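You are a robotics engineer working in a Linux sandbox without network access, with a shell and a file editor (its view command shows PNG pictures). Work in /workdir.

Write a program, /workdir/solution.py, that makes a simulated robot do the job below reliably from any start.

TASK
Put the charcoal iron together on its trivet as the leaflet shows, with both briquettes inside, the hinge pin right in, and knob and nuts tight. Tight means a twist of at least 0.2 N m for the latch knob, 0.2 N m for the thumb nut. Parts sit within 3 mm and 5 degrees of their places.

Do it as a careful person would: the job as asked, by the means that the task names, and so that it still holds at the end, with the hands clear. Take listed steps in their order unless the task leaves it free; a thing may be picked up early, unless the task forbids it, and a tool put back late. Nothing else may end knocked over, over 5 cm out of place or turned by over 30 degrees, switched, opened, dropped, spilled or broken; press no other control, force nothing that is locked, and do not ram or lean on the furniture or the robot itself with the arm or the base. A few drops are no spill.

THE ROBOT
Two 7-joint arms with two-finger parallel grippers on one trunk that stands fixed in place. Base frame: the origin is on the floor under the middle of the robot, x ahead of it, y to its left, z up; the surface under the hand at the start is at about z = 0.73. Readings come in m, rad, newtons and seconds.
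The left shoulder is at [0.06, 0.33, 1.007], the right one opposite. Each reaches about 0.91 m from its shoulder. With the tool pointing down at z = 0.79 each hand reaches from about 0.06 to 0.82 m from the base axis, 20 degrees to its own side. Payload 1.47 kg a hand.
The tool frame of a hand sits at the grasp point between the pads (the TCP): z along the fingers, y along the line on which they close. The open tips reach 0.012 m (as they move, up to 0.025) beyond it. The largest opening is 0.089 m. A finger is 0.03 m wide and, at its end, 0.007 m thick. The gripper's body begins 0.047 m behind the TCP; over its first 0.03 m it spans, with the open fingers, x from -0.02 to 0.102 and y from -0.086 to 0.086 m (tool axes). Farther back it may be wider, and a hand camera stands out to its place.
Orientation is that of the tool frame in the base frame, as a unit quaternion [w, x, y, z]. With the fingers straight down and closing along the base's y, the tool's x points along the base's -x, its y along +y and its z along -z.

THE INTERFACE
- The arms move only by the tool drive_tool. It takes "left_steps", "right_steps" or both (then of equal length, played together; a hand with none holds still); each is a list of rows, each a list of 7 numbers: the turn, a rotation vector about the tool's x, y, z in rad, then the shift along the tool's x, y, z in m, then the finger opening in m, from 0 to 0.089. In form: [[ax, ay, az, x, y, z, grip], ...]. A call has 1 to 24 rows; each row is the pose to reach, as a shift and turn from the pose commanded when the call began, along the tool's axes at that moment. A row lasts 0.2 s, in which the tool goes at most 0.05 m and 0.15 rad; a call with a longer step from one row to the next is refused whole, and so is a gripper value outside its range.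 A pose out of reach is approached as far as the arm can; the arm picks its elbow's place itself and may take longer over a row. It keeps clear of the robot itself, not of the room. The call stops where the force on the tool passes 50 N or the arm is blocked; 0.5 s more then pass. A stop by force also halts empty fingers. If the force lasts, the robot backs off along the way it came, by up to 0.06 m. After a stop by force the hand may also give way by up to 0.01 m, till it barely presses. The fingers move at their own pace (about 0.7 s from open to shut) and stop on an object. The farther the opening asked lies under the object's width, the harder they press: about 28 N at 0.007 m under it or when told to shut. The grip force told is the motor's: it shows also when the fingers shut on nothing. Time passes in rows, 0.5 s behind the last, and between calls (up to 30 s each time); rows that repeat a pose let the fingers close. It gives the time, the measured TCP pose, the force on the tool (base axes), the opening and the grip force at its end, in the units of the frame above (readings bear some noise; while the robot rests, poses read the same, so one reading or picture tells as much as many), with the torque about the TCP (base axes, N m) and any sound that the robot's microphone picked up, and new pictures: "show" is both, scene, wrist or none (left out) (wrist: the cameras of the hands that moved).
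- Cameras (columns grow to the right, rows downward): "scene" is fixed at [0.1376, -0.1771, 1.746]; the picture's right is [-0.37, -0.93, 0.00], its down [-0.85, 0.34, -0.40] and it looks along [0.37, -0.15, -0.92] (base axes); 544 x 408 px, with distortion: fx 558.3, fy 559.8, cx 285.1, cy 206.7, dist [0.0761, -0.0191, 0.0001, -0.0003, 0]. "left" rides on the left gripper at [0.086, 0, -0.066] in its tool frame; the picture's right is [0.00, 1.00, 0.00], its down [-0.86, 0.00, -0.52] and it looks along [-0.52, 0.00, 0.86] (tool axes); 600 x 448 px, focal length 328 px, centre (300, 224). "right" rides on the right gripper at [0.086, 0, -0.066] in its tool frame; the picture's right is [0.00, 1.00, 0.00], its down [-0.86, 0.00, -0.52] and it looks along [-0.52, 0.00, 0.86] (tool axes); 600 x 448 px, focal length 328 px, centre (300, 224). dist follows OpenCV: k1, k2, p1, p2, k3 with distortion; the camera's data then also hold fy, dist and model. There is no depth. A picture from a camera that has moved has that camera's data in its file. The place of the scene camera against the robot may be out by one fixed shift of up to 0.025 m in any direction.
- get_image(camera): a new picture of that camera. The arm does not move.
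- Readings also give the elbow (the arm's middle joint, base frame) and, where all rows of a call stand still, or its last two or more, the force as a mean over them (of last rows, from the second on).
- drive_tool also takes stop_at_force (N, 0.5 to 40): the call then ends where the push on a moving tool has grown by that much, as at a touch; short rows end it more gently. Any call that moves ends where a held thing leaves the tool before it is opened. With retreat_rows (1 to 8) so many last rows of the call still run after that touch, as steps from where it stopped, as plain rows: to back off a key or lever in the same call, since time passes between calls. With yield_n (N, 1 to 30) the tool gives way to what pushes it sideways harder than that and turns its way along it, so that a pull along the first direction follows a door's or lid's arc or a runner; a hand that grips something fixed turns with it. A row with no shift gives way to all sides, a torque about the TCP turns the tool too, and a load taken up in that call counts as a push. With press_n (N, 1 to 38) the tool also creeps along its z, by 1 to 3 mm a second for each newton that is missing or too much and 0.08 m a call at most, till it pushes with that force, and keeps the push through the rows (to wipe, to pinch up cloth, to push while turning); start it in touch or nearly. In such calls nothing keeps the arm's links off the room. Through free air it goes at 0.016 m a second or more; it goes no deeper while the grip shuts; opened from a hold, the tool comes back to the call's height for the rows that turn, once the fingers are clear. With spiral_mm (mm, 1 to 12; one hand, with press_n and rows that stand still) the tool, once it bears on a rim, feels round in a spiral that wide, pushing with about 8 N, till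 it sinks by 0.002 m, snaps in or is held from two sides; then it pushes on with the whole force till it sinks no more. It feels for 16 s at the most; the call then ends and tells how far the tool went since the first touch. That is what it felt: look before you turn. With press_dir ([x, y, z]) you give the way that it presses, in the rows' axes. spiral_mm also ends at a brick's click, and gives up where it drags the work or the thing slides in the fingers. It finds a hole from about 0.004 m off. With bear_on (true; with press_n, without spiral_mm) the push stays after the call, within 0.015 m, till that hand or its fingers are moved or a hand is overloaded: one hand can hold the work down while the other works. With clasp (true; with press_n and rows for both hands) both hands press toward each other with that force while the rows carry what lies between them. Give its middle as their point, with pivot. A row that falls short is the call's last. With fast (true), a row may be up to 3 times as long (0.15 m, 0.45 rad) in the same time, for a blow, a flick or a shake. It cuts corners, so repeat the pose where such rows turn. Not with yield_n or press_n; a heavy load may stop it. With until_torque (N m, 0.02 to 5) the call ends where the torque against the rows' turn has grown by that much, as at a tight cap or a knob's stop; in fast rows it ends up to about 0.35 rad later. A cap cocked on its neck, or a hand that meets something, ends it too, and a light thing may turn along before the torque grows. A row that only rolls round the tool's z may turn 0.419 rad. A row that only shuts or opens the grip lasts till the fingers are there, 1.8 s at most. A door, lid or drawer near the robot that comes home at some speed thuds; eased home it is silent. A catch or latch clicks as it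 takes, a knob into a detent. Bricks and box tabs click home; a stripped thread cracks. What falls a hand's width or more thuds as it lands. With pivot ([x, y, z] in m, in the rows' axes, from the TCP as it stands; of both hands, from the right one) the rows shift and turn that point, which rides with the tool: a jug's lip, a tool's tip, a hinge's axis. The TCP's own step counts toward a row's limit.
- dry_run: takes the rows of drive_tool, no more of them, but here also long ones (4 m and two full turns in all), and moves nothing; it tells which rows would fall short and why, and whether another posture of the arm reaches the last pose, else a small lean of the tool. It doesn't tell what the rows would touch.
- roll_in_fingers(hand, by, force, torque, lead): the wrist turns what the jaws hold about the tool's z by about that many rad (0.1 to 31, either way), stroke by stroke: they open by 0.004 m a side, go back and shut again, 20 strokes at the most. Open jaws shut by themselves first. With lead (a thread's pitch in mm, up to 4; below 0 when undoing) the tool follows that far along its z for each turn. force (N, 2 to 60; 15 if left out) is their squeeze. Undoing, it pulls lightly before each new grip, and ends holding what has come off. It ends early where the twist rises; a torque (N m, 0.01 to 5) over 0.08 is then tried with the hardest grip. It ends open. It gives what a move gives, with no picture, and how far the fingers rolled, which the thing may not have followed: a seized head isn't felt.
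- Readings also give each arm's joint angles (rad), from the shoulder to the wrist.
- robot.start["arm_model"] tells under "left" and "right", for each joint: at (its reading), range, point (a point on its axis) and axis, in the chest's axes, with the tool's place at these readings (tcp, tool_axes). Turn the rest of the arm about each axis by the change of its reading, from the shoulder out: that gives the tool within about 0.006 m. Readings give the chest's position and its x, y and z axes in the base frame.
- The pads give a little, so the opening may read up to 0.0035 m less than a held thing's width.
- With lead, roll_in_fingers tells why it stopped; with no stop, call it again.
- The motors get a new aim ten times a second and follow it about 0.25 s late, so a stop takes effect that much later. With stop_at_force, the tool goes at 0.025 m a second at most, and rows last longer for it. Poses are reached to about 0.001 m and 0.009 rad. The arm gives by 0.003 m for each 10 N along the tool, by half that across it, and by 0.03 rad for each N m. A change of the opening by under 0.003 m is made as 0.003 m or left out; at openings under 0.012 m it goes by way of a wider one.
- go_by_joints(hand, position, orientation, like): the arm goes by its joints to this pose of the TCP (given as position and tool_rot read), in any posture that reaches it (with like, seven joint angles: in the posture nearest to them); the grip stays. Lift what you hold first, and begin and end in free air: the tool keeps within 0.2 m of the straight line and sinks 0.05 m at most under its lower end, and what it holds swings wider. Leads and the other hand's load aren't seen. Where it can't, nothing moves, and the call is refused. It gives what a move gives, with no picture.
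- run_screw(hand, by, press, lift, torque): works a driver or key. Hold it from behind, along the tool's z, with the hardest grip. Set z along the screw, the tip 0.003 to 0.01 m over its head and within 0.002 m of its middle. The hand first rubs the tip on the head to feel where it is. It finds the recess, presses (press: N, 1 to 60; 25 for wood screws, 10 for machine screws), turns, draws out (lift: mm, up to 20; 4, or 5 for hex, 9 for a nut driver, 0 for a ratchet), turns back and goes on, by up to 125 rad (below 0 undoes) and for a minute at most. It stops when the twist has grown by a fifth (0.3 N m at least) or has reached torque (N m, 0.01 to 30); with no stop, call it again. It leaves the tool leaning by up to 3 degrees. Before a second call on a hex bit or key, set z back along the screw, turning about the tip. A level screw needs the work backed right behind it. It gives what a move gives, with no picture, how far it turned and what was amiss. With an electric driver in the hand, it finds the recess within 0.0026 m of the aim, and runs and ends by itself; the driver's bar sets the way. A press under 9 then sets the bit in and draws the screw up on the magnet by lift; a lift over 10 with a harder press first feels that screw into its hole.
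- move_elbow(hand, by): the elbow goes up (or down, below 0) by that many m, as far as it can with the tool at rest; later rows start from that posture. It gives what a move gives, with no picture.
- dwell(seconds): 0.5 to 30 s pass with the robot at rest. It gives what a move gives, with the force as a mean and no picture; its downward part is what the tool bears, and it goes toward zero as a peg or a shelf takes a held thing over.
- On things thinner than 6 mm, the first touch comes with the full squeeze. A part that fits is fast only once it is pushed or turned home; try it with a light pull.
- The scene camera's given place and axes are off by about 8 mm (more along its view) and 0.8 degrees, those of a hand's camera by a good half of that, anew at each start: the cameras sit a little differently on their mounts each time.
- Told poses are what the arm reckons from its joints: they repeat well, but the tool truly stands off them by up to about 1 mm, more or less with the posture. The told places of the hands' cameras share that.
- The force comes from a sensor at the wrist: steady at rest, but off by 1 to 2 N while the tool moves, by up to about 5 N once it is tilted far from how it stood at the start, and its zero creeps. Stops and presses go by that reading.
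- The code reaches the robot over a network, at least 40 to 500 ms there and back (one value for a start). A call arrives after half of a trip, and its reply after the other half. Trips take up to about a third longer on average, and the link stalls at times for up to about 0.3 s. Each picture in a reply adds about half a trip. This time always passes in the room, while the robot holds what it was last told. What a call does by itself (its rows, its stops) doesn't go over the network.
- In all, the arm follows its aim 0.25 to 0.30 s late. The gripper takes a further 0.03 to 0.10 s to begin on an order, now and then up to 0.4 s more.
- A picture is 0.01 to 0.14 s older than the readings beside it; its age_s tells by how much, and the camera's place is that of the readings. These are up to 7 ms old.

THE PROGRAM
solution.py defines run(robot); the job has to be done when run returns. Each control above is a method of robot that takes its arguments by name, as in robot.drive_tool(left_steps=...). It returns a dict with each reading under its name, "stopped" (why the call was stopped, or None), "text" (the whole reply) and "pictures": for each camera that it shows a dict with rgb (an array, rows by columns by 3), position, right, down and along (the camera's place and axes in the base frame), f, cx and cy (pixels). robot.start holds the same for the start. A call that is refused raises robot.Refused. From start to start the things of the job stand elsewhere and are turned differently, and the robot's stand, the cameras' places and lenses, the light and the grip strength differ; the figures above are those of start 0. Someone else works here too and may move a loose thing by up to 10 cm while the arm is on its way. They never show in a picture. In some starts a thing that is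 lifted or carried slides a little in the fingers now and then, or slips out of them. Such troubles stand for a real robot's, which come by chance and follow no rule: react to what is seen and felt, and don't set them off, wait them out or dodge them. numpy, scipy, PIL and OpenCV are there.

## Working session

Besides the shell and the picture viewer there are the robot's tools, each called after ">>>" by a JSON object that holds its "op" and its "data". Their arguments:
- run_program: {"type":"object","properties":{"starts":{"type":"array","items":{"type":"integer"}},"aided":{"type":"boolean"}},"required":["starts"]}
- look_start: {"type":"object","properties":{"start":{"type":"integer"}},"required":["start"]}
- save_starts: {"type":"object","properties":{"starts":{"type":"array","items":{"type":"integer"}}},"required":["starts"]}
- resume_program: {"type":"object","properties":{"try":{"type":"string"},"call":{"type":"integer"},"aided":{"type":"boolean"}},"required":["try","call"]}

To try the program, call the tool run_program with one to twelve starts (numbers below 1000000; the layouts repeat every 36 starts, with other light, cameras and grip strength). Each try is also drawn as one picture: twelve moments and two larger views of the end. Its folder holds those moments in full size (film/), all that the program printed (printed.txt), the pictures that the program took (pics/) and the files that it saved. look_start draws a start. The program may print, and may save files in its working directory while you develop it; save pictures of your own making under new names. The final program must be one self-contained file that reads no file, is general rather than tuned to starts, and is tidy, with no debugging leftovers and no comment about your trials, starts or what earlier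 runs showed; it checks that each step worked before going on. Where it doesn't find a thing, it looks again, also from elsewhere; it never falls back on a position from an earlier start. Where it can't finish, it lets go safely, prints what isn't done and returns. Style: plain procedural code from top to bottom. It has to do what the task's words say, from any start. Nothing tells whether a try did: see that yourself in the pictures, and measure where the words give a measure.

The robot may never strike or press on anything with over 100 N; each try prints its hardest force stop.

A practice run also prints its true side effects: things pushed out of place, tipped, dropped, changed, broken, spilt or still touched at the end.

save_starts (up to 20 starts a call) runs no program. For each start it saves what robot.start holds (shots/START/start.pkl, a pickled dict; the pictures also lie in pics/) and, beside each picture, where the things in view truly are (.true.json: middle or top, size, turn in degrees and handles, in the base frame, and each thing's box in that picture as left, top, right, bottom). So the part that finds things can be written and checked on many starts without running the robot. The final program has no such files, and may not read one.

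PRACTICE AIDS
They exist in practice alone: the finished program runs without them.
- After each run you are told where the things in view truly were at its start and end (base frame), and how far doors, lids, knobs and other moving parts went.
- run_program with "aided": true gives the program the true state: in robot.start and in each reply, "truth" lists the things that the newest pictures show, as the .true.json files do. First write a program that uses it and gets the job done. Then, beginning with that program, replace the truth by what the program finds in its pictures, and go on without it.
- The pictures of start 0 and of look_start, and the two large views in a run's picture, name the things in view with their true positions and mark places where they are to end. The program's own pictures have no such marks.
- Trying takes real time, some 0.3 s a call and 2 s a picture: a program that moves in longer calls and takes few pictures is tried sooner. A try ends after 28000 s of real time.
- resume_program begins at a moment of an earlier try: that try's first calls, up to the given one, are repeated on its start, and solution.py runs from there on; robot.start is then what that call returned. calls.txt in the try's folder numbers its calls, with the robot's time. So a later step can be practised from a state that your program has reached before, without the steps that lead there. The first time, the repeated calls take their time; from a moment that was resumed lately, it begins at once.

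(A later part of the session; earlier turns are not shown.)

```bash
cd /workdir && grep -v 'sight ->' runs/033_start10/trace.txt | tail -n +16 | cut -c1-190
```

```text
  43    78 ==== awk knob 1 0
  43    78 plan_grip -> knob tool [ 423.8 -558.7  764.9] y196.8 t0.0 w40 hold [ 0.  -0.  27.9] lean 0.0 side -0.0
  53   118 pick_up -> w26.5 hold [-0.1 -0.  28. ] lean 0.0 side 0.0
  54   119 measure_hold -> [-0.4  0.  28.4] lean -0.7 side -0.0 s0.69 err [-0.4  0.1 -1.6] dy-0.1 truetilt 0
  54   119 set_down start
  59   132 feel -> 5.9 F [0.  0.2 0.2]
  60   133 let_go F [ 0.   0.2 -0.5] T 0.02
  72   156 pick_up -> w26.5 hold [15.1  0.  26.9] lean 25.0 side 0.0
  75   164 feel -> 0.6 F [ 0.   0.7 -1.1]
  75   164 let_go F [ 0.   0.7 -1.1] T -0.06
  77   167 search for knob
  78   168 ELBOW now 81
  91   189 search -> knob [ 356.8 -120.   741. ] y61.8 t90.0 s0.44 err [-0.8  0.4 -2. ] dy-29.2 truetilt 90 lacking: 
  91   189 plan_grip -> knob tool [ 336.5 -112.   762.5] y151.6 t55.3 w40 hold [-5.3  0.  30.1] lean 35.0 side 0.0
 101   216 pick_up -> w26.5 hold [-5.7  0.  29.9] lean 35.0 side 0.0
 102   216 measure_hold -> [-5.9  0.1 30.3] lean 35.6 side -0.1 s0.39 err [ 1.4  0.  -2.6] dy-20.2 truetilt 90
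 102   216 set_down start
 105   225 feel -> 5.1 F [ 0.3 -0.3  0.1]
 106   226 let_go F [ 0.2 -0.2 -0.5] T 0.06
 108   230 plan_grip -> knob tool [ 354.7 -116.8  756.6] y180.0 t0.0 w40 hold [ 0.   0.  27.9] lean 0.0 side 0.0
 118   248 pick_up -> w26.5 hold [ 0.2  0.  27.7] lean 0.0 side 0.0
 119   249 measure_hold -> [-0.2 -0.  27.7] lean -0.6 side -0.0 s0.66 err [-0.3  0.4 -1.8] dy0.4 truetilt 0
 120   250 GOT knob err [-0.3  0.4 -1.8] dy0.4 truetilt 0
 120   250 set_down start
 123   257 feel -> 6.1 F [ 0.1 -0.1 -0.1]
 124   258 let_go F [ 0.3 -0.1 -0.5] T 0.02
 126   261 ==== awk nut 1 1
 126   261 plan_grip -> nut tool [ 374.  -561.9  765.2] y182.1 t0.0 w40 hold [ 0.   0.  27.9] lean 0.0 side -0.0
 137   285 pick_up -> w26.5 hold [ 0.1  0.  28.2] lean 0.0 side 0.0
 138   286 measure_hold -> [-0.  -0.  28.5] lean 0.5 side 0.0 s0.97 err [-0.8  0.6 -1.3] dy0.4 truetilt 0
 138   286 set_down start
 142   298 feel -> 5.5 F [-0.2  0.   0. ]
 143   299 let_go F [ 0.2 -0.3 -0.6] T 0.02
 155   323 pick_up -> w26.5 hold [ 3.4  0.  32.9] lean 25.0 side 0.0
 156   327 STOPPED stopped in row 16 (right hand): the force on the tool passed its limit at 63 N (the readings are from after the stop); the commanded pose is now the measured one _awk/_tur
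 156   327 prep fail stopped in row 16 (right hand): the force on the tool passed its limit at 63 N (the readings are from after the stop); the commanded pose is now the measured one
 157   328 measure_hold -> [ 3.4  0.2 32.9] lean 25.7 side -0.0 s0.77 err [-0.5  0.7 -1.4] dy-0.2 truetilt 85
 157   328 set_down start
 161   339 feel -> 5.6 F [ 0.  -0.2  0.1]
 162   340 let_go F [ 0.1 -0.2 -0.7] T 0.02
 164   344 plan_shove -> nut tool [ 466.4 -209.2  759.9] y290.0 t20.0 by [84.6 30.8  0. ]
 168   352 plan_shove -> nut tool [ 465.9 -207.1  760.3] y290.0 t20.0 by [84.6 30.8  0. ]
 177   372 feel -> 7.9 F [-0.1  0.2 -0.2]
 178   374 fail the hand met something
 178   374 plan_grip -> nut tool [ 327.4 -467.6  756.6] y161.2 t0.0 w40 hold [ 0.   0.  27.9] lean 0.0 side -0.0
 189   397 pick_up -> w26.1 hold [ 0.2  0.  27.7] lean 0.0 side 0.0
 190   398 measure_hold -> [-0.   0.  28.1] lean 0.5 side -0.0 s1.08 err [-0.9  0.4 -1.9] dy0.5 truetilt 0
 191   399 GOT nut err [-0.9  0.4 -1.9] dy0.5 truetilt 0
 191   399 set_down start
 195   409 feel -> 6.0 F [-0.1  0.1  0. ]
 196   410 let_go F [ 0.   0.1 -0.1] T 0.02
 198   414 ==== awk nut 2 0
 198   414 plan_grip -> nut tool [ 326.3 -439.9  756.5] y75.0 t0.0 w40 hold [ 0.   0.  27.9] lean 0.0 side -0.0
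 208   433 pick_up -> w26.1 hold [-0.3  0.  28.1] lean 0.0 side 0.0
 209   434 measure_hold -> [-0.4  0.1 28.4] lean 0.8 side 0.0 s0.94 err [-0.3  0.5 -1.1] dy0.1 truetilt 0
 209   434 set_down start
 212   441 feel -> 5.9 F [-0.1 -0.1  0.1]
 213   442 let_go F [0.  0.2 0.2] T 0.02
 225   466 pick_up -> w25.7 hold [14.7 -0.  27.1] lean 25.0 side 0.0
 227   470 STOPPED stopped in row 5 (right hand): the force on the tool passed its limit at 196 N (the readings are from after the stop); the commanded pose is now the measured one _awk/_tur
 227   470 prep fail stopped in row 5 (right hand): the force on the tool passed its limit at 196 N (the readings are from after the stop); the commanded pose is now the measured one
 228   471 measure_hold -> [14.2 -0.2 27.3] lean 25.8 side 0.0 s0.47 err [ 0.  -1.3 -1.7] dy0.2 truetilt 85
 228   471 set_down start
 234   487 feel -> 5.6 F [-0.2 -0.3  0.4]
 235   488 let_go F [-0.1 -0.1 -0.3] T 0.05
 237   491 plan_grip -> nut tool [ 351.3 -189.9  756.5] y165.0 t0.0 w40 hold [ 0.  -0.  27.9] lean 0.0 side 0.0
 247   512 pick_up -> w25.7 hold [-0.3 -0.  27.6] lean 0.0 side 0.0
 248   512 measure_hold -> [-0.6  0.  27.8] lean 0.4 side -0.0 s1.11 err [-0.1  0.5 -1.2] dy0.2 truetilt 0
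 249   514 GOT nut err [-0.1  0.5 -1.1] dy0.2 truetilt 0
 249   514 set_down start
 253   525 feel -> 5.7 F [ 0.1 -0.1 -0.6]
 254   526 let_go F [-0.2  0.1 -0.1] T 0.04
 256   529 ==== awk briquette 1 1
 256   529 plan_grip -> briquette tool [286.  -80.2 774.3] y184.7 t0.0 w50 hold [ 0.  -0.  45.4] lean 0.0 side -0.0
 267   550 pick_up -> w34.3 hold [-0.4 -0.  45.8] lean 0.0 side 0.0
 268   551 measure_hold -> [-0.6  0.  45.8] lean -0.6 side -0.0 s0.76 err [ 0.4 -0.6 -1. ] dy0.0 truetilt 0
 268   551 set_down start
 271   558 feel -> 6.9 F [ 0.1 -0.2  0.1]
 272   559 let_go F [ 0.1  0.1 -0.6] T 0.03
 284   583 pick_up -> w40.2 hold [11.8  0.  42.6] lean 25.0 side 0.0
 287   591 let_go F [-0.2  0.8 -1. ] T -0.04
 289   594 search for briquette
 292   601 ELBOW now 66
 303   616 search -> briquette [ 254.5 -130.6  728.9] y-75.3 t0.0 s0.89 err [-53.5 -37.6  -0.1] dy-15.3 truetilt 90 lacking: 
 303   616 plan_shove -> briquette tool [261.6 -89.8 756.2] y170.0 t0.0 by [ -6.1 -34.5   0. ]
 312   641 feel -> 26.8 F [-0.1  0.4  0.4]
 313   643 fail the hand met something
 313   643 plan_grip -> briquette tool [ 325.1 -102.7  761.4] y149.9 t31.1 w50 hold [-24.2   0.   31.4] lean -60.0 side -0.0
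 323   663 pick_up -> w40.2 hold [-24.4   0.   31.8] lean -60.0 side -0.0
 324   664 measure_hold -> [-24.2   0.   32. ] lean -60.0 side -0.1 s0.55 err [-0.1 -0.1 -0.9] dy-11.6 truetilt 90
 324   664 set_down start
 328   673 feel -> 12.7 F [-0.2 -0.2  1. ]
 329   674 let_go F [-0.6  0.3 -0.8] T 0.09
 331   677 plan_grip -> briquette tool [ 301.3 -239.9  774.1] y210.0 t0.0 w50 hold [ 0.   0.  45.4] lean 0.0 side 0.0
 333   684 ELBOW now 65
 343   701 pick_up -> w34.7 hold [-0.1  0.  45.2] lean 0.0 side 0.0
 344   702 measure_hold -> [-0.3  0.  45.4] lean -0.5 side -0.0 s0.93 err [ 0.1  0.5 -1.1] dy-0.3 truetilt 180
 345   703 GOT briquette err [ 0.2  0.5 -1.1] dy-0.3 truetilt 180
 345   703 set_down start
 347   707 ELBOW now 55
 350   714 feel -> 6.5 F [-0.3  0.3  0. ]
 351   715 let_go F [-0.1  0.4 -0.7] T 0.04
 353   718 ==== awk pin 0 1
 353   718 plan_shove -> pin tool [ 507.  -629.6  775.3] y261.8 t43.2 by [-32.9  12.    0. ]
 365   771 PUSHED pin [ 390.4 -608.5  744.9] y0.6 t0.0
 365   771 search for pin
 378   792 search -> pin [ 417.1 -617.2  744.4] y10.9 t0.0 s0.80 err [ 0.4  0.5 -1.6] dy-0.1 truetilt 90 lacking: 
 378   792 plan_grip -> pin tool [ 396.5 -621.2  765.9] y190.9 t0.0 w34 hold [21.  -0.  21.5] lean 0.0 side -0.0
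 388   818 pick_up -> w17.9 hold [20.8 -0.  21.9] lean 0.0 side 0.0
 389   819 measure_hold -> [20.8 -0.1 22.1] lean 0.2 side 0.0 s0.91 err [-0.2 -0.1 -1.5] dy-0.6 truetilt 90
 390   820 GOT pin err [-0.1 -0.1 -1.5] dy-0.5 truetilt 90
 390   820 set_down start
 394   829 feel -> 6.1 F [0.1 0.3 0. ]
 395   830 let_go F [0.2 0.4 0. ] T 0.04
 397   833 ==== awk pillar 1 1
 397   833 plan_grip -> pillar tool [ 274.9 -474.2  789.5] y206.5 t0.0 w34 hold [ 0. -0. 61.] lean 0.0 side -0.0
 400   839 ELBOW now 30
 408   854 pick_up -> w17.9 hold [-0.4  0.  61.6] lean 0.0 side 0.0
 409   855 measure_hold -> [-0.6 -0.  61.4] lean -0.3 side 0.0 s0.88 err [-0.5 -0.  -1.3] dy0.2 truetilt 0
 409   855 set_down start
 413   866 feel -> 6.1 F [0.1 0.3 0.4]
 414   868 let_go F [-0.1  0.8 -0.7] T 0.02
 426   890 pick_up -> w16.8 hold [19.8  0.  57.2] lean 25.0 side 0.0
 428   897 let_go F [-0.1  1.4 -1.3] T -0.14
 430   900 search for pillar
 445   939 ELBOW now 36
 494  1035 search ->  lacking: pillar
 494  1035 search for pillar
 556  1184 search -> pillar [ 343.2 -101.2  737.3] y167.3 t89.3 s0.46 err [-0.1 -0.  -0.3] dy0.3 truetilt 90 lacking: 
 556  1184 plan_shove -> pillar tool [ 311.  -123.2  755.9] y170.0 t0.0 by [15.6 88.6  0. ]
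 565  1211 feel -> 11.5 F [-0.8  0.6  1.2]
 566  1213 fail the hand met something
 566  1213 plan_grip -> pillar tool [ 250.5 -515.   789.6] y130.6 t0.0 w34 hold [ 0. -0. 61.] lean 0.0 side -0.0
 577  1235 pick_up -> w16.8 hold [-0.3  0.  61.4] lean 0.0 side 0.0
 578  1236 measure_hold -> [-0.9 -0.1 61.1] lean -0.2 side 0.1 s0.84 err [-0.4 -0.  -0.9] dy-0.2 truetilt 0
 579  1237 GOT pillar err [-0.4 -0.1 -1.9] dy-0.2 truetilt 0
 579  1237 set_down start
 582  1244 feel -> 6.0 F [-0.8  0.9  0.5]
 583  1246 let_go F [-0.9  1.  -0.6] T 0.02
 587  1252 withdraw -> FINAL 
 587  1252 END cpu 233
```

```bash
cd /workdir && sed -n '154,157p;224,228p' runs/033_start10/moves.txt | cut -c1-230; echo; sed -n '125,129p;255,259p' runs/033_start2/moves.txt | cut -c1-230; echo; tail -8 runs/033_start2/moves.txt | cut -c1-230; echo; tail -6 runs/033_start5/moves.txt | cut -c1-230; ls runs/033_start10; sed -n '227p' runs/033_start10/calls.txt | cut -c1-1500
```

```text
154 321.5 _awk/_turn_over/pick_up/set_grip 3 [ 495.9 -206.5  759.9] y300.1 t25.0 F [0.  0.  0.1] T [-0.04, 0.05, 0.01] w26.5 25.1 el-30/472 
155 323.4 _awk/_turn_over/pick_up/feel/move 6 [ 496.4 -206.6  779.7] y300.1 t25.0 F [-0.2 -0.1 -0.7] T [-0.04, 0.01, 0.02] w26.5 24.7 el-24/460 
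156 327.2 _awk/_turn_over/travel 16 [ 511.8 -233.2  828.1] y300.8 t60.3 F [ 0.1  0.5 -0.2] T [-0.1, -0.07, 0.17] w26.5 25.1 el-31/369 stops so far: 1, the hardest at 63 N|stopped in row 16 (right hand): the force on the tool passe
157 328.1 _awk/fetch/take_view 1 [ 512.1 -233.4  828.6] y300.6 t60.1 F [ 0.1  0.3 -0.1] T [-0.1, -0.07, 0.17] w26.5 25.1 el-31/369 stops so far: 1, the hardest at 63 N
224 463.7 _awk/_turn_over/pick_up/set_grip 3 [ 327.4 -437.6  759.5] y75.1 t25.0 F [ 0.   0.1 -0.1] T [0.0, -0.02, 0.05] w25.7 24.5 el-16/348 stops so far: 1, the hardest at 63 N
225 465.7 _awk/_turn_over/pick_up/feel/move 6 [ 327.4 -437.8  779.9] y75.1 t25.0 F [ 0.   0.1 -0.8] T [0.0, -0.03, 0.03] w25.7 25.1 el23/332 stops so far: 1, the hardest at 63 N
226 468.6 _awk/_turn_over/travel 11 [ 331.8 -421.3  843.1] y75.6 t44.8 F [-0.4  0.1 -0.1] T [-0.02, 0.02, 0.09] w25.7 24.3 el-9/384 stops so far: 1, the hardest at 63 N
227 470.2 _awk/_turn_over/travel 5 [ 333.8 -417.4  826. ] y75.5 t59.8 F [-0.7  0.2 -0.1] T [-0.05, 0.03, 0.15] w25.7 24.8 el16/389 stops so far: 2, the hardest at 196 N|stopped in row 5 (right hand): the force on the tool passed i
228 471.1 _awk/fetch/take_view 1 [ 333.8 -417.3  826.3] y75.6 t59.7 F [-0.5  0.3 -0.1] T [-0.06, 0.04, 0.15] w25.7 24.5 el16/389 stops so far: 2, the hardest at 196 N

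125 265.9 _awk/_turn_over/pick_up/set_grip 3 [ 390.2 -220.3  772.8] y60.1 t25.0 F [-0.1 -1.1 -0.4] T [0.17, -0.02, 0.03] w34.3 27.4 el-14/291 
126 267.8 _awk/_turn_over/pick_up/feel/move 6 [ 390.6 -219.9  792.4] y60.1 t25.0 F [-0.2 -1.  -1.1] T [0.18, -0.05, 0.01] w34.3 27.6 el-13/288 
127 270.1 _awk/_turn_over/travel 8 [ 397.9 -208.6  835.9] y60.0 t29.3 F [-0.6  0.5  0.8] T [0.02, -0.12, 0.05] w34.3 27.9 el35/294 
128 272.5 _awk/_turn_over/travel 7 [ 405.  -198.2  802.2] y59.5 t55.5 F [-3.9 -1.8  7.3] T [0.5, -0.52, -0.01] w34.3 27.7 el56/352 stops so far: 1, the hardest at 71 N|stopped in row 7 (right hand): the force on the tool passed it
129 273.4 _awk/fetch/take_view 1 [ 405.  -198.3  802.2] y59.5 t55.5 F [-3.7 -1.8  7.3] T [0.53, -0.53, 0.0] w34.3 28.2 el49/358 stops so far: 1, the hardest at 71 N
255 516.9 _awk/_turn_over/pick_up/feel/move 6 [ 615.9 -362.6  779.2] y135.6 t24.9 F [ 0.6 -0.5 -0.9] T [0.09, 0.11, -0.01] w26.0 27.9 el9/224 stops so far: 1, the hardest at 71 N
256 518.4 _awk/_turn_over/travel 4 [ 612.6 -359.5  791.7] y135.4 t2.0 F [ 0.  -0.2  0. ] T [0.04, 0.02, 0.0] w26.0 28.3 el-1/263 stops so far: 1, the hardest at 71 N
257 520.5 _awk/_turn_over/travel 6 [ 604.8 -351.3  832.2] y135.4 t44.7 F [-1.2 -0.7  1.7] T [0.25, 0.05, 0.15] w26.0 28.0 el-59/366 stops so far: 1, the hardest at 71 N
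258 522.3 _awk/_turn_over/travel 5 [ 602.4 -343.5  805.1] y137.7 t55.9 F [-4.9 -0.9  5.4] T [0.52, 0.34, 0.53] w26.0 28.0 el-93/415 stops so far: 2, the hardest at 72 N|stopped in row 5 (right hand): the force on the tool passed i
259 523.2 _awk/fetch/take_view 1 [ 602.4 -343.6  805.5] y137.6 t56.3 F [-3.8 -0.3  4. ] T [0.44, 0.26, 0.46] w26.0 28.1 el-93/415 stops so far: 2, the hardest at 72 N

304 582.4 _awk/fetch/take_view 1 [ 601.3 -363.1  795.8] y215.0 t12.5 F [ 0.1  0.3 -0.1] T [-0.03, 0.01, 0.0] w26.0 27.8 el-8/287 stops so far: 2, the hardest at 72 N
305 584.8 _awk/fetch/set_down/travel 5 [ 601.3 -363.   795.3] y215.7 t13.0 F [-0.2  0.3  0. ] T [-0.04, -0.02, 0.01] w26.0 28.2 el-1/280 stops so far: 2, the hardest at 72 N
306 586.3 _awk/fetch/set_down/feel/move 20 [ 601.6 -364.1  796.2] y216.0 t13.0 F [-0.3  0.   0.2] T [-0.01, -0.05, 0.01] w26.0 27.5 el-4/283 stops so far: 2, the hardest at 72 N
307 587.2 _awk/fetch/set_down/feel/move 20 [ 601.7 -363.8  796.4] y216.0 t13.0 F [-0.2  0.3  0.1] T [-0.02, -0.03, 0.0] w26.0 28.1 el-4/283 stops so far: 2, the hardest at 72 N
309 589.8 withdraw/set_down/travel 5 [ 601.7 -363.6  798.4] y216.0 t12.9 F [-0.2  0.6  0.4] T [-0.06, -0.03, 0.01] w26.0 28.2 el-11/290 stops so far: 2, the hardest at 72 N
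310 591.5 withdraw/set_down/feel/move 20 [ 601.9 -363.9  796.5] y216.8 t13.6 F [-0.3  0.3  0.2] T [-0.03, -0.04, 0.01] w26.0 28.0 el-12/293 stops so far: 2, the hardest at 72 N
311 592.4 withdraw/set_down/feel/move 20 [ 601.9 -363.9  796.4] y216.7 t13.5 F [-0.3  0.4  0.4] T [-0.05, -0.05, 0.01] w26.0 28.2 el-12/293 stops so far: 2, the hardest at 72 N
313 593.5 <lambda>/take_view 1 [ 601.9 -363.9  796.5] y216.7 t13.5 F [-0.3  0.4  0.3] T [-0.04, -0.04, 0.01] w26.0 28.0 el-12/293 stops so far: 2, the hardest at 72 N

959 2069.1 _awk/fetch/approach/feel/move 7 [ 608.9 -487.9  816.7] y239.5 t5.7 F [-0.7 -0.1 -0.5] T [0.01, -0.12, -0.02] w39.8 0.1 el2/178 
960 2070.8 _awk/fetch/pick_up/set_grip 3 [ 608.9 -487.8  816.6] y239.5 t5.7 F [-0.7 -0.2 -0.5] T [0.03, -0.12, -0.01] w0.0 22.6 el2/178 
961 2072.4 _awk/fetch/pick_up/let_go/set_grip 3 [ 608.9 -487.8  816.6] y239.5 t5.7 F [-0.7 -0.1 -0.6] T [0.01, -0.12, -0.02] w40.2 0.1 el2/178 
962 2073.8 _awk/fetch/pick_up/let_go/back_off/move 4 [ 608.3 -486.5  841.6] y239.9 t5.8 F [-0.6  0.  -0.5] T [-0.01, -0.1, -0.03] w40.2 0.1 el-13/193 the right wrist leant on something, up to 18 N
963 2075.1 withdraw/travel 2 [ 605.8 -489.4  857.8] y239.4 t5.7 F [-0.3  0.1 -0.8] T [-0.02, -0.07, -0.02] w40.2 0.0 el-2/181 the right wrist leant on something, up to 46 N|stops so far: 1|stopped in row 2 (right hand): the arm wa
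964 2076.0 <lambda>/take_view 1 [ 605.9 -489.5  857.9] y239.3 t5.7 F [-0.2  0.2 -0.7] T [-0.04, -0.05, -0.02] w40.2 0.0 el-2/181 stops so far: 1
calls.txt
film
film.png
moves.txt
pics
printed.txt
solution.py
trace.txt
views.pkl
227 470.2 s drive_tool
```

```bash
cd /workdir && for s in 2 5 9; do echo "=== $s"; grep -v 'sight ->' runs/033_start$s/trace.txt | tail -n +16 | grep -E 'awk|fail|GOT|search ->|shove|PUSHED|no turn|plan_grip -> NONE|SETBACK' | cut -c1-175; done
```

```text
=== 2
  45    80 ==== awk pin 0 1
  45    80 plan_shove -> pin tool [ 588.1 -496.6  775.2] y258.2 t43.2 by [-35.   0.   0.]
  59   137 PUSHED pin [ 487.3 -521.8  744.7] y0.9 t0.0
  74   160 search -> pin [ 523.1 -519.5  744.2] y0.2 t0.0 s0.69 err [-0.4  0.5 -1.8] dy0.2 truetilt 90 lacking: 
  86   189 GOT pin err [-0.8 -0.  -1.4] dy0.5 truetilt 90
  96   208 ==== awk briquette 1 1
 128   272 STOPPED stopped in row 7 (right hand): the force on the tool passed its limit at 71 N (the readings are from after the stop); the commanded pose is now the measured
 128   272 prep fail stopped in row 7 (right hand): the force on the tool passed its limit at 71 N (the readings are from after the stop); the commanded pose is now the measur
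 138   292 plan_shove -> briquette tool [ 419.6 -247.4  759.7] y230.0 t20.0 by [-68.9  57.9   0. ]
 149   313 fail the hand met something
 163   338 GOT briquette err [ 0.3  0.3 -0.8] dy-0.4 truetilt 0
 169   349 ==== awk pillar 1 1
 190   388 no turn
 190   388 plan_shove -> pillar tool [ 601.9 -404.7  755.7] y230.0 t0.0 by [ 26.8 -22.5   0. ]
 201   418 fail the hand met something
 216   444 GOT pillar err [-0.5 -0.5 -1.4] dy0.1 truetilt 0
 223   457 ==== awk nut 1 1
 258   522 STOPPED stopped in row 5 (right hand): the force on the tool passed its limit at 72 N (the readings are from after the stop); the commanded pose is now the measured
 258   522 prep fail stopped in row 5 (right hand): the force on the tool passed its limit at 72 N (the readings are from after the stop); the commanded pose is now the measur
 263   532 feel SETBACK row 1 steps farther than a row can; nothing moved
 263   532 fail row 1 steps farther than a row can; nothing moved
 268   538 feel SETBACK row 1 steps farther than a row can; nothing moved
 268   538 fail row 1 steps farther than a row can; nothing moved
 272   543 feel SETBACK row 1 steps farther than a row can; nothing moved
 272   543 fail row 1 steps farther than a row can; nothing moved
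 272   543 ==== awk nut 2 0
 276   548 feel SETBACK row 1 steps farther than a row can; nothing moved
 276   548 prep fail row 1 steps farther than a row can; nothing moved
 280   552 feel SETBACK row 1 steps farther than a row can; nothing moved
 280   552 fail row 1 steps farther than a row can; nothing moved
 284   558 feel SETBACK row 1 steps farther than a row can; nothing moved
 284   558 fail row 1 steps farther than a row can; nothing moved
 288   563 feel SETBACK row 1 steps farther than a row can; nothing moved
 288   563 fail row 1 steps farther than a row can; nothing moved
 288   563 ==== awk knob 1 0
 293   569 feel SETBACK row 1 steps farther than a row can; nothing moved
 293   569 prep fail row 1 steps farther than a row can; nothing moved
 298   575 feel SETBACK row 1 steps farther than a row can; nothing moved
 298   575 fail row 1 steps farther than a row can; nothing moved
 303   581 feel SETBACK row 1 steps farther than a row can; nothing moved
 303   581 fail row 1 steps farther than a row can; nothing moved
 308   587 feel SETBACK row 1 steps farther than a row can; nothing moved
 308   587 fail row 1 steps farther than a row can; nothing moved
 312   592 feel SETBACK row 1 steps farther than a row can; nothing moved
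=== 5
  44    76 ==== awk nut 1 1
  52   102 sight SETBACK it isn't where it was
  52   102 prep fail it isn't where it was
  69   126 search -> nut [ 623.3 -487.9  737. ] y5.7 t0.0 s1.14 err [ 0.3  0.1 -1. ] dy-0.3 truetilt 0 lacking: 
  69   126 plan_shove -> nut tool [ 666.9 -537.3  782. ] y232.7 t50.0 by [-17.5  30.3   0. ]
  83   176 PUSHED nut [ 604.7 -458.9  737.2] y5.9 t0.0
  99   201 search -> nut [ 623.2 -488.   736.8] y5.8 t0.0 s1.11 err [ 0.2  0.  -1.2] dy-0.2 truetilt 0 lacking: 
 113   238 GOT nut err [-0.1 -0.1 -1.2] dy-0.3 truetilt 0
 123   256 ==== awk pin 0 1
 123   256 plan_shove -> pin tool [ 678.  -489.2  775.9] y278.2 t43.2 by [-56.4 -20.5   0. ]
 139   315 PUSHED pin [ 563.2 -533.2  745.2] y2.5 t0.0
 158   342 search -> pin [ 614.5 -515.9  744.8] y-6.5 t0.0 s0.83 err [-0.1  0.4 -1.2] dy-0.5 truetilt 90 lacking: 
 171   372 pick_up SETBACK the fingers didn't close on it
 171   372 fail the fingers didn't close on it
 192   402 GOT pin err [ 0.3  0.8 -0.7] dy0.3 truetilt 90
 204   422 ==== awk knob 1 0
 256   513 search -> knob [588.5 -30.4 749.9] y135.2 t124.4 s0.64 err [-0.9  0.2 -0.8] dy9.2 truetilt 123 lacking: 
 268   550 STOPPED stopped in row 17 (right hand): the held thing left the tool; the commanded pose is now the measured one _awk/fetch/set_down/travel
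 268   550 set_down SETBACK it slipped out of the fingers
 268   550 fail it slipped out of the fingers
 350   714 search -> knob [588.9  49.4 748.8] y98.4 t123.6 s0.58 err [ 0.   0.8 -1.8] dy14.4 truetilt 123 lacking: pin
 417   858 sight SETBACK it isn't where it was
 417   858 fail it isn't where it was
 504  1042 search ->  lacking: pin knob
 504  1042 fail it isn't to be seen
 504  1042 ==== awk briquette 1 1
 536  1127 pick_up SETBACK the fingers didn't close on it
 536  1127 prep fail the fingers didn't close on it
 536  1127 plan_shove -> briquette tool [498.8  16.1 756.6] y170.0 t0.0 by [ 6.1 34.5  0. ]
 546  1144 fail the hand met something
 563  1173 GOT briquette err [-0.3 -0.1 -1.5] dy0.0 truetilt 1
 569  1182 ==== awk pillar 1 1
 691  1419 search -> pillar [ 510.4 -135.4  737.1] y-33.0 t71.1 s0.65 err [-0.4  0.2 -1.8] dy0.0 truetilt 109 knob [507.8 -16.4 748.3] y107.0 t122.7 s0.47 err [-0.4  0.  -1. ]
 691  1419 plan_shove -> pillar tool [ 551.  -111.8  760.5] y310.0 t20.0 by [-68.9 -57.9   0. ]
 705  1479 PUSHED pillar [ 442.  -192.7  738.3] y-32.8 t70.4
 790  1654 search -> pillar [ 451.3 -195.1  737.2] y157.7 t90.4 s0.65 err [ 0.2  0.3 -1. ] dy-0.3 truetilt 90 lacking: pin
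 804  1699 GOT pillar err [ 0.9  0.3 -0.6] dy0.2 truetilt 0
 811  1714 ==== awk nut 2 0
 855  1798 search -> nut [ 668.7 -164.7  761.5] y-179.8 t55.3 s0.53 err [166.  170.3  22.5] dy0.2 truetilt 90 pin [541.6 -88.3 737. ] y19.5 t0.0 s0.44 err [-0.7 -0.4 -1. ] dy0
 855  1798 no turn
 855  1798 plan_grip -> NONE
 855  1798 plan_shove -> NONE
 855  1798 fail there is no way to get at it
 917  1974 search -> nut [ 622.8 -487.7  737.3] y-5.6 t0.0 s0.49 err [-0.2  0.3 -0.7] dy0.4 truetilt 0 lacking: nut
 930  2021 pick_up SETBACK the fingers didn't close on it
 930  2021 fail the fingers didn't close on it
 944  2041 search -> nut [ 497.3 -339.3  739.6] y-30.1 t10.3 s0.44 err [ 1.4 -4.9  3.5] dy-0.1 truetilt 90 lacking: 
 962  2074 pick_up SETBACK the fingers didn't close on it
 962  2074 fail the fingers didn't close on it
=== 9
  46    74 ==== awk pin 0 1
  46    74 plan_shove -> pin tool [ 607.3 -580.6  775.2] y261.8 t43.2 by [-32.9  12.    0. ]
  59   124 PUSHED pin [ 490.4 -559.6  744.7] y0.3 t0.0
  97   194 search -> pin [ 517.9 -568.9  744. ] y7.2 t0.0 s0.63 err [ 0.2 -1.1 -2. ] dy0.2 truetilt 90 lacking: 
 111   229 GOT pin err [-0.1 -0.9 -2. ] dy-0.4 truetilt 90
 119   245 ==== awk knob 1 0
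 155   307 no turn
 167   327 GOT knob err [ 0.6 -1.  -1.4] dy0.6 truetilt 0
 173   337 ==== awk pillar 1 1
 280   571 search -> pillar [ 394.9 -272.8  737. ] y-106.6 t90.1 s0.61 err [-0.1  0.  -1.1] dy0.4 truetilt 90 lacking: pin
 280   571 plan_shove -> pillar tool [ 417.7 -288.2  759.6] y210.0 t20.0 by [-30.  52.   0.]
 288   612 sight SETBACK it isn't where it was
 288   612 fail it isn't where it was
 355   768 search -> pillar [ 410.7 -218.9  737. ] y-106.4 t89.5 s0.59 err [-0.2  0.2 -0.8] dy-0.4 truetilt 90 pin [ 370.7 -187.4  736.4] y30.7 t0.0 s0.66 err [ 0.2 -0.  -1.6]
 390   846 GOT pillar err [-0.5 -0.5 -2.1] dy0.0 truetilt 180
 396   856 ==== awk briquette 1 1
 448   940 search -> briquette [ 353.8 -246.5  728.7] y16.4 t0.0 s0.79 err [-0.2 -0.5 -1.3] dy0.4 truetilt 180 lacking: 
 448   940 plan_shove -> briquette tool [ 392.7 -260.6  756. ] y250.0 t0.0 by [-84.6  30.8   0. ]
 459   972 fail the hand met something
 489  1022 GOT briquette err [ 0.3  0.2 -1.5] dy-0.2 truetilt 0
 495  1032 ==== awk nut 1 1
 520  1081 sight SETBACK it isn't where it was
 520  1081 prep fail it isn't where it was
 588  1224 search -> nut [ 381.8 -306.2  728.5] y-25.3 t0.0 s1.20 err [-0.2 -0.2 -1.5] dy-0.3 truetilt 0 lacking: 
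 588  1224 plan_shove -> nut tool [ 402.4 -288.9  756.7] y130.0 t18.0 by [-46.  -38.6   0. ]
 600  1261 fail the hand met something
 617  1289 GOT nut err [-0.5  0.4 -2. ] dy-0.4 truetilt 0
 625  1305 ==== awk nut 2 0
 646  1345 sight SETBACK it isn't where it was
 646  1345 prep fail it isn't where it was
 713  1490 search -> nut [ 374.  -312.7  728.2] y-14.5 t0.0 s1.18 err [ 0.  -0.7 -1.8] dy0.5 truetilt 0 lacking: pin
 726  1534 GOT nut err [ 0.1  0.2 -1.6] dy0.3 truetilt 0
```

```bash
cd /workdir && sed -n '918,964p' runs/033_start5/moves.txt | cut -c1-210 | sed 's/_awk\/fetch\///' | awk 'NR<=13 || NR>26'; tail -22 runs/033_start5/trace.txt | cut -c1-170; echo; sed -n '259,264p' runs/033_start2/moves.txt | cut -c1-200;  grep -n 'leant' runs/03[23]*/moves.txt | cut -c1-250 | head
```

```text
918 2002.8 approach/travel 20 [ 610.2 -398.   890.4] y188.7 t2.9 F [-0.4  0.1 -0.1] T [-0.03, -0.08, -0.02] w39.8 0.0 el-65/303 
919 2004.2 approach/travel 3 [ 613.6 -438.3  880.5] y189.3 t0.1 F [-0.3  0.  -0.5] T [-0.02, -0.07, -0.01] w39.8 0.0 el2/216 
920 2005.3 approach/take_view 1 [ 613.5 -438.5  881. ] y189.2 t0.1 F [ 0.1  0.  -0.4] T [-0.01, 0.01, -0.02] w39.8 0.1 el1/217 
921 2006.8 approach/travel 3 [ 615.1 -473.   862. ] y189.1 t2.5 F [-0.4  0.3 -0.5] T [-0.07, -0.09, -0.02] w39.8 0.2 el-18/216 
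922 2008.1 approach/travel 2 [ 615.3 -490.5  852.8] y189.1 t3.7 F [-0.3  0.3 -0.7] T [-0.05, -0.07, -0.03] w39.8 0.0 el-19/207 
923 2008.9 approach/take_view 1 [ 615.2 -490.6  852.8] y189.1 t3.7 F [-0.2  0.3 -0.3] T [-0.04, -0.05, -0.02] w39.8 0.0 el-19/207 
924 2012.0 approach/feel/move 11 [ 618.7 -488.2  803.9] y189.1 t4.3 F [-0.2  0.2 -0.8] T [-0.05, -0.06, 0.0] w39.8 0.0 el-39/229 
925 2012.9 approach/take_view 1 [ 618.6 -488.2  803.7] y189.1 t4.3 F [-0.1  0.2 -0.8] T [-0.06, -0.04, 0.0] w39.8 0.1 el-39/229 
926 2014.0 approach/move 2 [ 620.6 -487.9  800. ] y188.9 t2.3 F [ 0.1  0.2 -0.4] T [-0.03, 0.02, -0.02] w39.8 0.0 el-2/194 
927 2015.6 approach/feel/move 13 [ 620.5 -486.2  791.7] y188.9 t1.8 F [-0.5  0.1 -0.2] T [-0.01, -0.1, 0.0] w39.8 0.1 el-2/195 
928 2017.3 pick_up/set_grip 3 [ 620.1 -486.9  791.5] y188.9 t1.8 F [-0.5  0.2 -0.2] T [-0.04, -0.09, -0.01] w0.0 22.5 el-2/195 
929 2019.0 pick_up/let_go/set_grip 3 [ 620.1 -487.   791.5] y188.9 t1.8 F [-0.6  0.  -0.2] T [-0.01, -0.11, -0.01] w40.2 0.1 el-2/195 
930 2020.8 pick_up/let_go/back_off/move 5 [ 616.2 -486.4  836.5] y188.9 t1.8 F [-0.1 -0.1 -0.8] T [0.0, -0.04, -0.01] w40.2 0.1 el4/189 
944 2040.7 search/scan/take_view 1 [ 633.4 -407.7  969. ] y180.2 t31.0 F [-0.4 -0.4 -0.5] T [0.03, -0.09, 0.02] w29.6 0.1 el-106/345 
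945 2050.3 approach/travel 11 [ 589.3 -452.6  894.3] y229.3 t5.0 F [-0.5 -0.1 -0.3] T [0.01, -0.1, -0.02] w39.8 0.1 el-63/266 
946 2051.6 approach/travel 3 [ 580.6 -462.5  879.6] y239.0 t0.1 F [-0.2  0.3 -0.4] T [-0.05, -0.04, -0.01] w39.8 0.0 el-63/269 
947 2052.6 approach/take_view 1 [ 580.7 -462.5  879.6] y239.0 t0.1 F [-0.3  0.1 -0.4] T [-0.03, -0.06, -0.01] w39.8 0.1 el-63/269 
948 2054.2 approach/travel 5 [ 605.7 -485.1  863.8] y239.0 t3.1 F [-0.7  0.3 -0.5] T [-0.06, -0.11, -0.03] w39.8 0.0 el5/182 
949 2055.1 approach/take_view 1 [ 605.8 -484.6  863.6] y239.0 t3.1 F [-0.2  0.1 -0.7] T [-0.03, -0.03, -0.02] w39.8 0.1 el5/182 
950 2057.6 approach/travel 2 [ 591.  -478.2  873. ] y239.2 t4.2 F [-0.2 -0.2 -0.4] T [0.0, -0.05, -0.02] w39.8 0.1 el-43/232 
951 2058.7 approach/travel 2 [ 575.4 -474.   881.5] y238.9 t5.6 F [ 0.   0.3 -0.6] T [-0.04, -0.03, -0.02] w39.8 0.0 el-58/247 
952 2059.5 approach/take_view 1 [ 575.5 -474.   881.2] y239.1 t5.6 F [-0.3  0.3 -0.7] T [-0.04, -0.06, -0.02] w39.8 0.1 el-58/247 
953 2061.2 approach/travel 5 [ 603.9 -488.1  862.9] y239.5 t5.7 F [-0.3  0.5 -0.3] T [-0.08, -0.06, -0.02] w39.8 0.3 el3/177 
954 2062.2 approach/take_view 1 [ 604.  -488.2  863.3] y239.5 t5.8 F [-0.2  0.3 -0.4] T [-0.05, -0.04, -0.01] w39.8 0.0 el3/177 
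955 2063.8 approach/feel/move 14 [ 605.6 -488.8  849.8] y239.5 t5.7 F [-0.8  0.2 -0.5] T [-0.04, -0.14, -0.02] w39.8 0.1 el-1/180 
956 2064.7 approach/take_view 1 [ 605.7 -488.7  850. ] y239.5 t5.7 F [-0.3  0.1 -0.3] T [-0.01, -0.06, -0.02] w39.8 0.0 el-0/180 
957 2066.0 approach/move 3 [ 606.1 -488.5  841. ] y239.5 t5.7 F [-0.3  0.5 -0.4] T [-0.08, -0.06, -0.01] w39.8 0.0 el15/165 
958 2068.1 approach/feel/move 20 [ 608.  -488.5  823.3] y239.5 t5.7 F [-0.2 -0.2 -0.4] T [0.01, -0.05, -0.02] w39.8 0.1 el1/179 the right wrist leant on something, up to 7 N
959 2069.1 approach/feel/move 7 [ 608.9 -487.9  816.7] y239.5 t5.7 F [-0.7 -0.1 -0.5] T [0.01, -0.12, -0.02] w39.8 0.1 el2/178 
960 2070.8 pick_up/set_grip 3 [ 608.9 -487.8  816.6] y239.5 t5.7 F [-0.7 -0.2 -0.5] T [0.03, -0.12, -0.01] w0.0 22.6 el2/178 
961 2072.4 pick_up/let_go/set_grip 3 [ 608.9 -487.8  816.6] y239.5 t5.7 F [-0.7 -0.1 -0.6] T [0.01, -0.12, -0.02] w40.2 0.1 el2/178 
962 2073.8 pick_up/let_go/back_off/move 4 [ 608.3 -486.5  841.6] y239.9 t5.8 F [-0.6  0.  -0.5] T [-0.01, -0.1, -0.03] w40.2 0.1 el-13/193 the right wrist leant on something, up to 18 N
963 2075.1 withdraw/travel 2 [ 605.8 -489.4  857.8] y239.4 t5.7 F [-0.3  0.1 -0.8] T [-0.02, -0.07, -0.02] w40.2 0.0 el-2/181 the right wrist leant on something, up to 46 N|stops so far: 1|stopped in row 2 (rig
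964 2076.0 <lambda>/take_view 1 [ 605.9 -489.5  857.9] y239.3 t5.7 F [-0.2  0.2 -0.7] T [-0.04, -0.05, -0.02] w40.2 0.0 el-2/181 stops so far: 1
 917  1974 plan_grip -> nut tool [ 622.8 -487.7  765.2] y189.4 t0.0 w40 hold [ 0.  -0.  27.9] lean 0.0 side 0.0
 920  2005 sight -> [ 622.8 -487.7  735.1] y-6.0 t4.0 s1.29 err [-0.6  0.1 -2.9] dy-0.0 truetilt 0
 923  2009 sight -> [ 623.4 -487.5  736.3] y-6.1 t4.2 s1.15 err [-0.1  0.5 -1.8] dy-0.1 truetilt 0
 925  2013 sight -> [ 622.9 -487.4  736.6] y-5.9 t0.0 s0.86 err [-0.1  0.6 -1.4] dy0.1 truetilt 0
 928  2017 let_go F [-0.5  0.2 -0.2] T -0.01
 930  2021 pick_up SETBACK the fingers didn't close on it
 930  2021 fail the fingers didn't close on it
 930  2021 search for nut
 944  2041 search -> nut [ 497.3 -339.3  739.6] y-30.1 t10.3 s0.44 err [ 1.4 -4.9  3.5] dy-0.1 truetilt 90 lacking: 
 944  2041 plan_grip -> nut tool [ 623.3 -487.5  764.7] y239.1 t0.0 w40 hold [ 0.   0.  27.9] lean 0.0 side 0.0
 947  2053 sight -> [ 623.5 -486.9  737.7] y-1.3 t4.7 s0.90 err [ 0.3  0.6 -0.3] dy-0.3 truetilt 0
 949  2055 sight -> [ 623.6 -486.3  738.2] y-1.3 t5.7 s1.05 err [0.4 1.  0.2] dy-0.3 truetilt 0
 949  2055 plan_grip -> nut tool [ 622.7 -488.9  765.9] y238.9 t5.7 w40 hold [ 0.   0.  27.9] lean 0.0 side 0.0
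 952  2060 sight -> [ 623.4 -486.4  737.6] y-0.8 t5.8 s1.08 err [ 0.3  0.9 -0.4] dy0.2 truetilt 0
 954  2062 sight -> [ 623.4 -486.4  737.4] y-1.0 t5.7 s1.01 err [ 0.3  0.9 -0.6] dy0.0 truetilt 0
 956  2065 sight -> [ 623.3 -486.6  737.3] y-0.6 t5.6 s0.99 err [ 0.3  0.7 -0.8] dy0.4 truetilt 0
 960  2071 let_go F [-0.7 -0.2 -0.5] T -0.01
 962  2074 pick_up SETBACK the fingers didn't close on it
 962  2074 fail the fingers didn't close on it
 963  2075 STOPPED stopped in row 2 (right hand): the arm was blocked; the commanded pose is now the measured one withdraw/travel
 964  2076 withdraw -> FINAL 
 964  2076 END cpu 586

259 523.2 _awk/fetch/take_view 1 [ 602.4 -343.6  805.5] y137.6 t56.3 F [-3.8 -0.3  4. ] T [0.44, 0.26, 0.46] w26.0 28.1 el-93/415 stops so far: 2, the hardest at 72 N
260 528.6 _awk/fetch/set_down/travel 16 [ 613.4 -357.3  791.6] y192.7 t4.5 F [-0.4  0.  -0.6] T [0.01, -0.04, 0.0] w26.0 27.8 el-68/326 stops so far: 2, the hardest at 72 N
261 530.1 _awk/fetch/set_down/travel 9 [ 615.3 -359.5  791.8] y202.9 t4.8 F [-0.1 -0.1 -0.3] T [0.02, -0.01, -0.01] w26.0 28.2 el4/260 stops so far: 2, the hardest at 72 N
262 531.7 _awk/fetch/set_down/feel/move 20 [ 612.6 -360.1  790.4] y204.1 t5.7 F [ 0.  -0.1 -0.3] T [0.01, 0.01, -0.01] w26.0 27.7 el4/261 stops so far: 2, the hardest at 72 N
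264 532.8 _awk/fetch/take_view 1 [ 612.6 -360.1  790.3] y204.1 t5.7 F [ 0.1  0.2 -0.2] T [-0.02, 0.02, 0.0] w26.0 27.8 el4/261 stops so far: 2, the hardest at 72 N
265 535.1 _awk/fetch/set_down/travel 6 [ 612.3 -360.4  791.3] y204.5 t5.8 F [-0.1 -0.2 -0.2] T [0.03, 0.0, -0.01] w26.0 27.9 el1/264 stops so far: 2, the hardest at 72 N
runs/033_start5/moves.txt:958:958 2068.1 _awk/fetch/approach/feel/move 20 [ 608.  -488.5  823.3] y239.5 t5.7 F [-0.2 -0.2 -0.4] T [0.01, -0.05, -0.02] w39.8 0.1 el1/179 the right wrist leant on something, up to 7 N
runs/033_start5/moves.txt:962:962 2073.8 _awk/fetch/pick_up/let_go/back_off/move 4 [ 608.3 -486.5  841.6] y239.9 t5.8 F [-0.6  0.  -0.5] T [-0.01, -0.1, -0.03] w40.2 0.1 el-13/193 the right wrist leant on something, up to 18 N
runs/033_start5/moves.txt:963:963 2075.1 withdraw/travel 2 [ 605.8 -489.4  857.8] y239.4 t5.7 F [-0.3  0.1 -0.8] T [-0.02, -0.07, -0.02] w40.2 0.0 el-2/181 the right wrist leant on something, up to 46 N|stops so far: 1|stopped in row 2 (right hand): 
```

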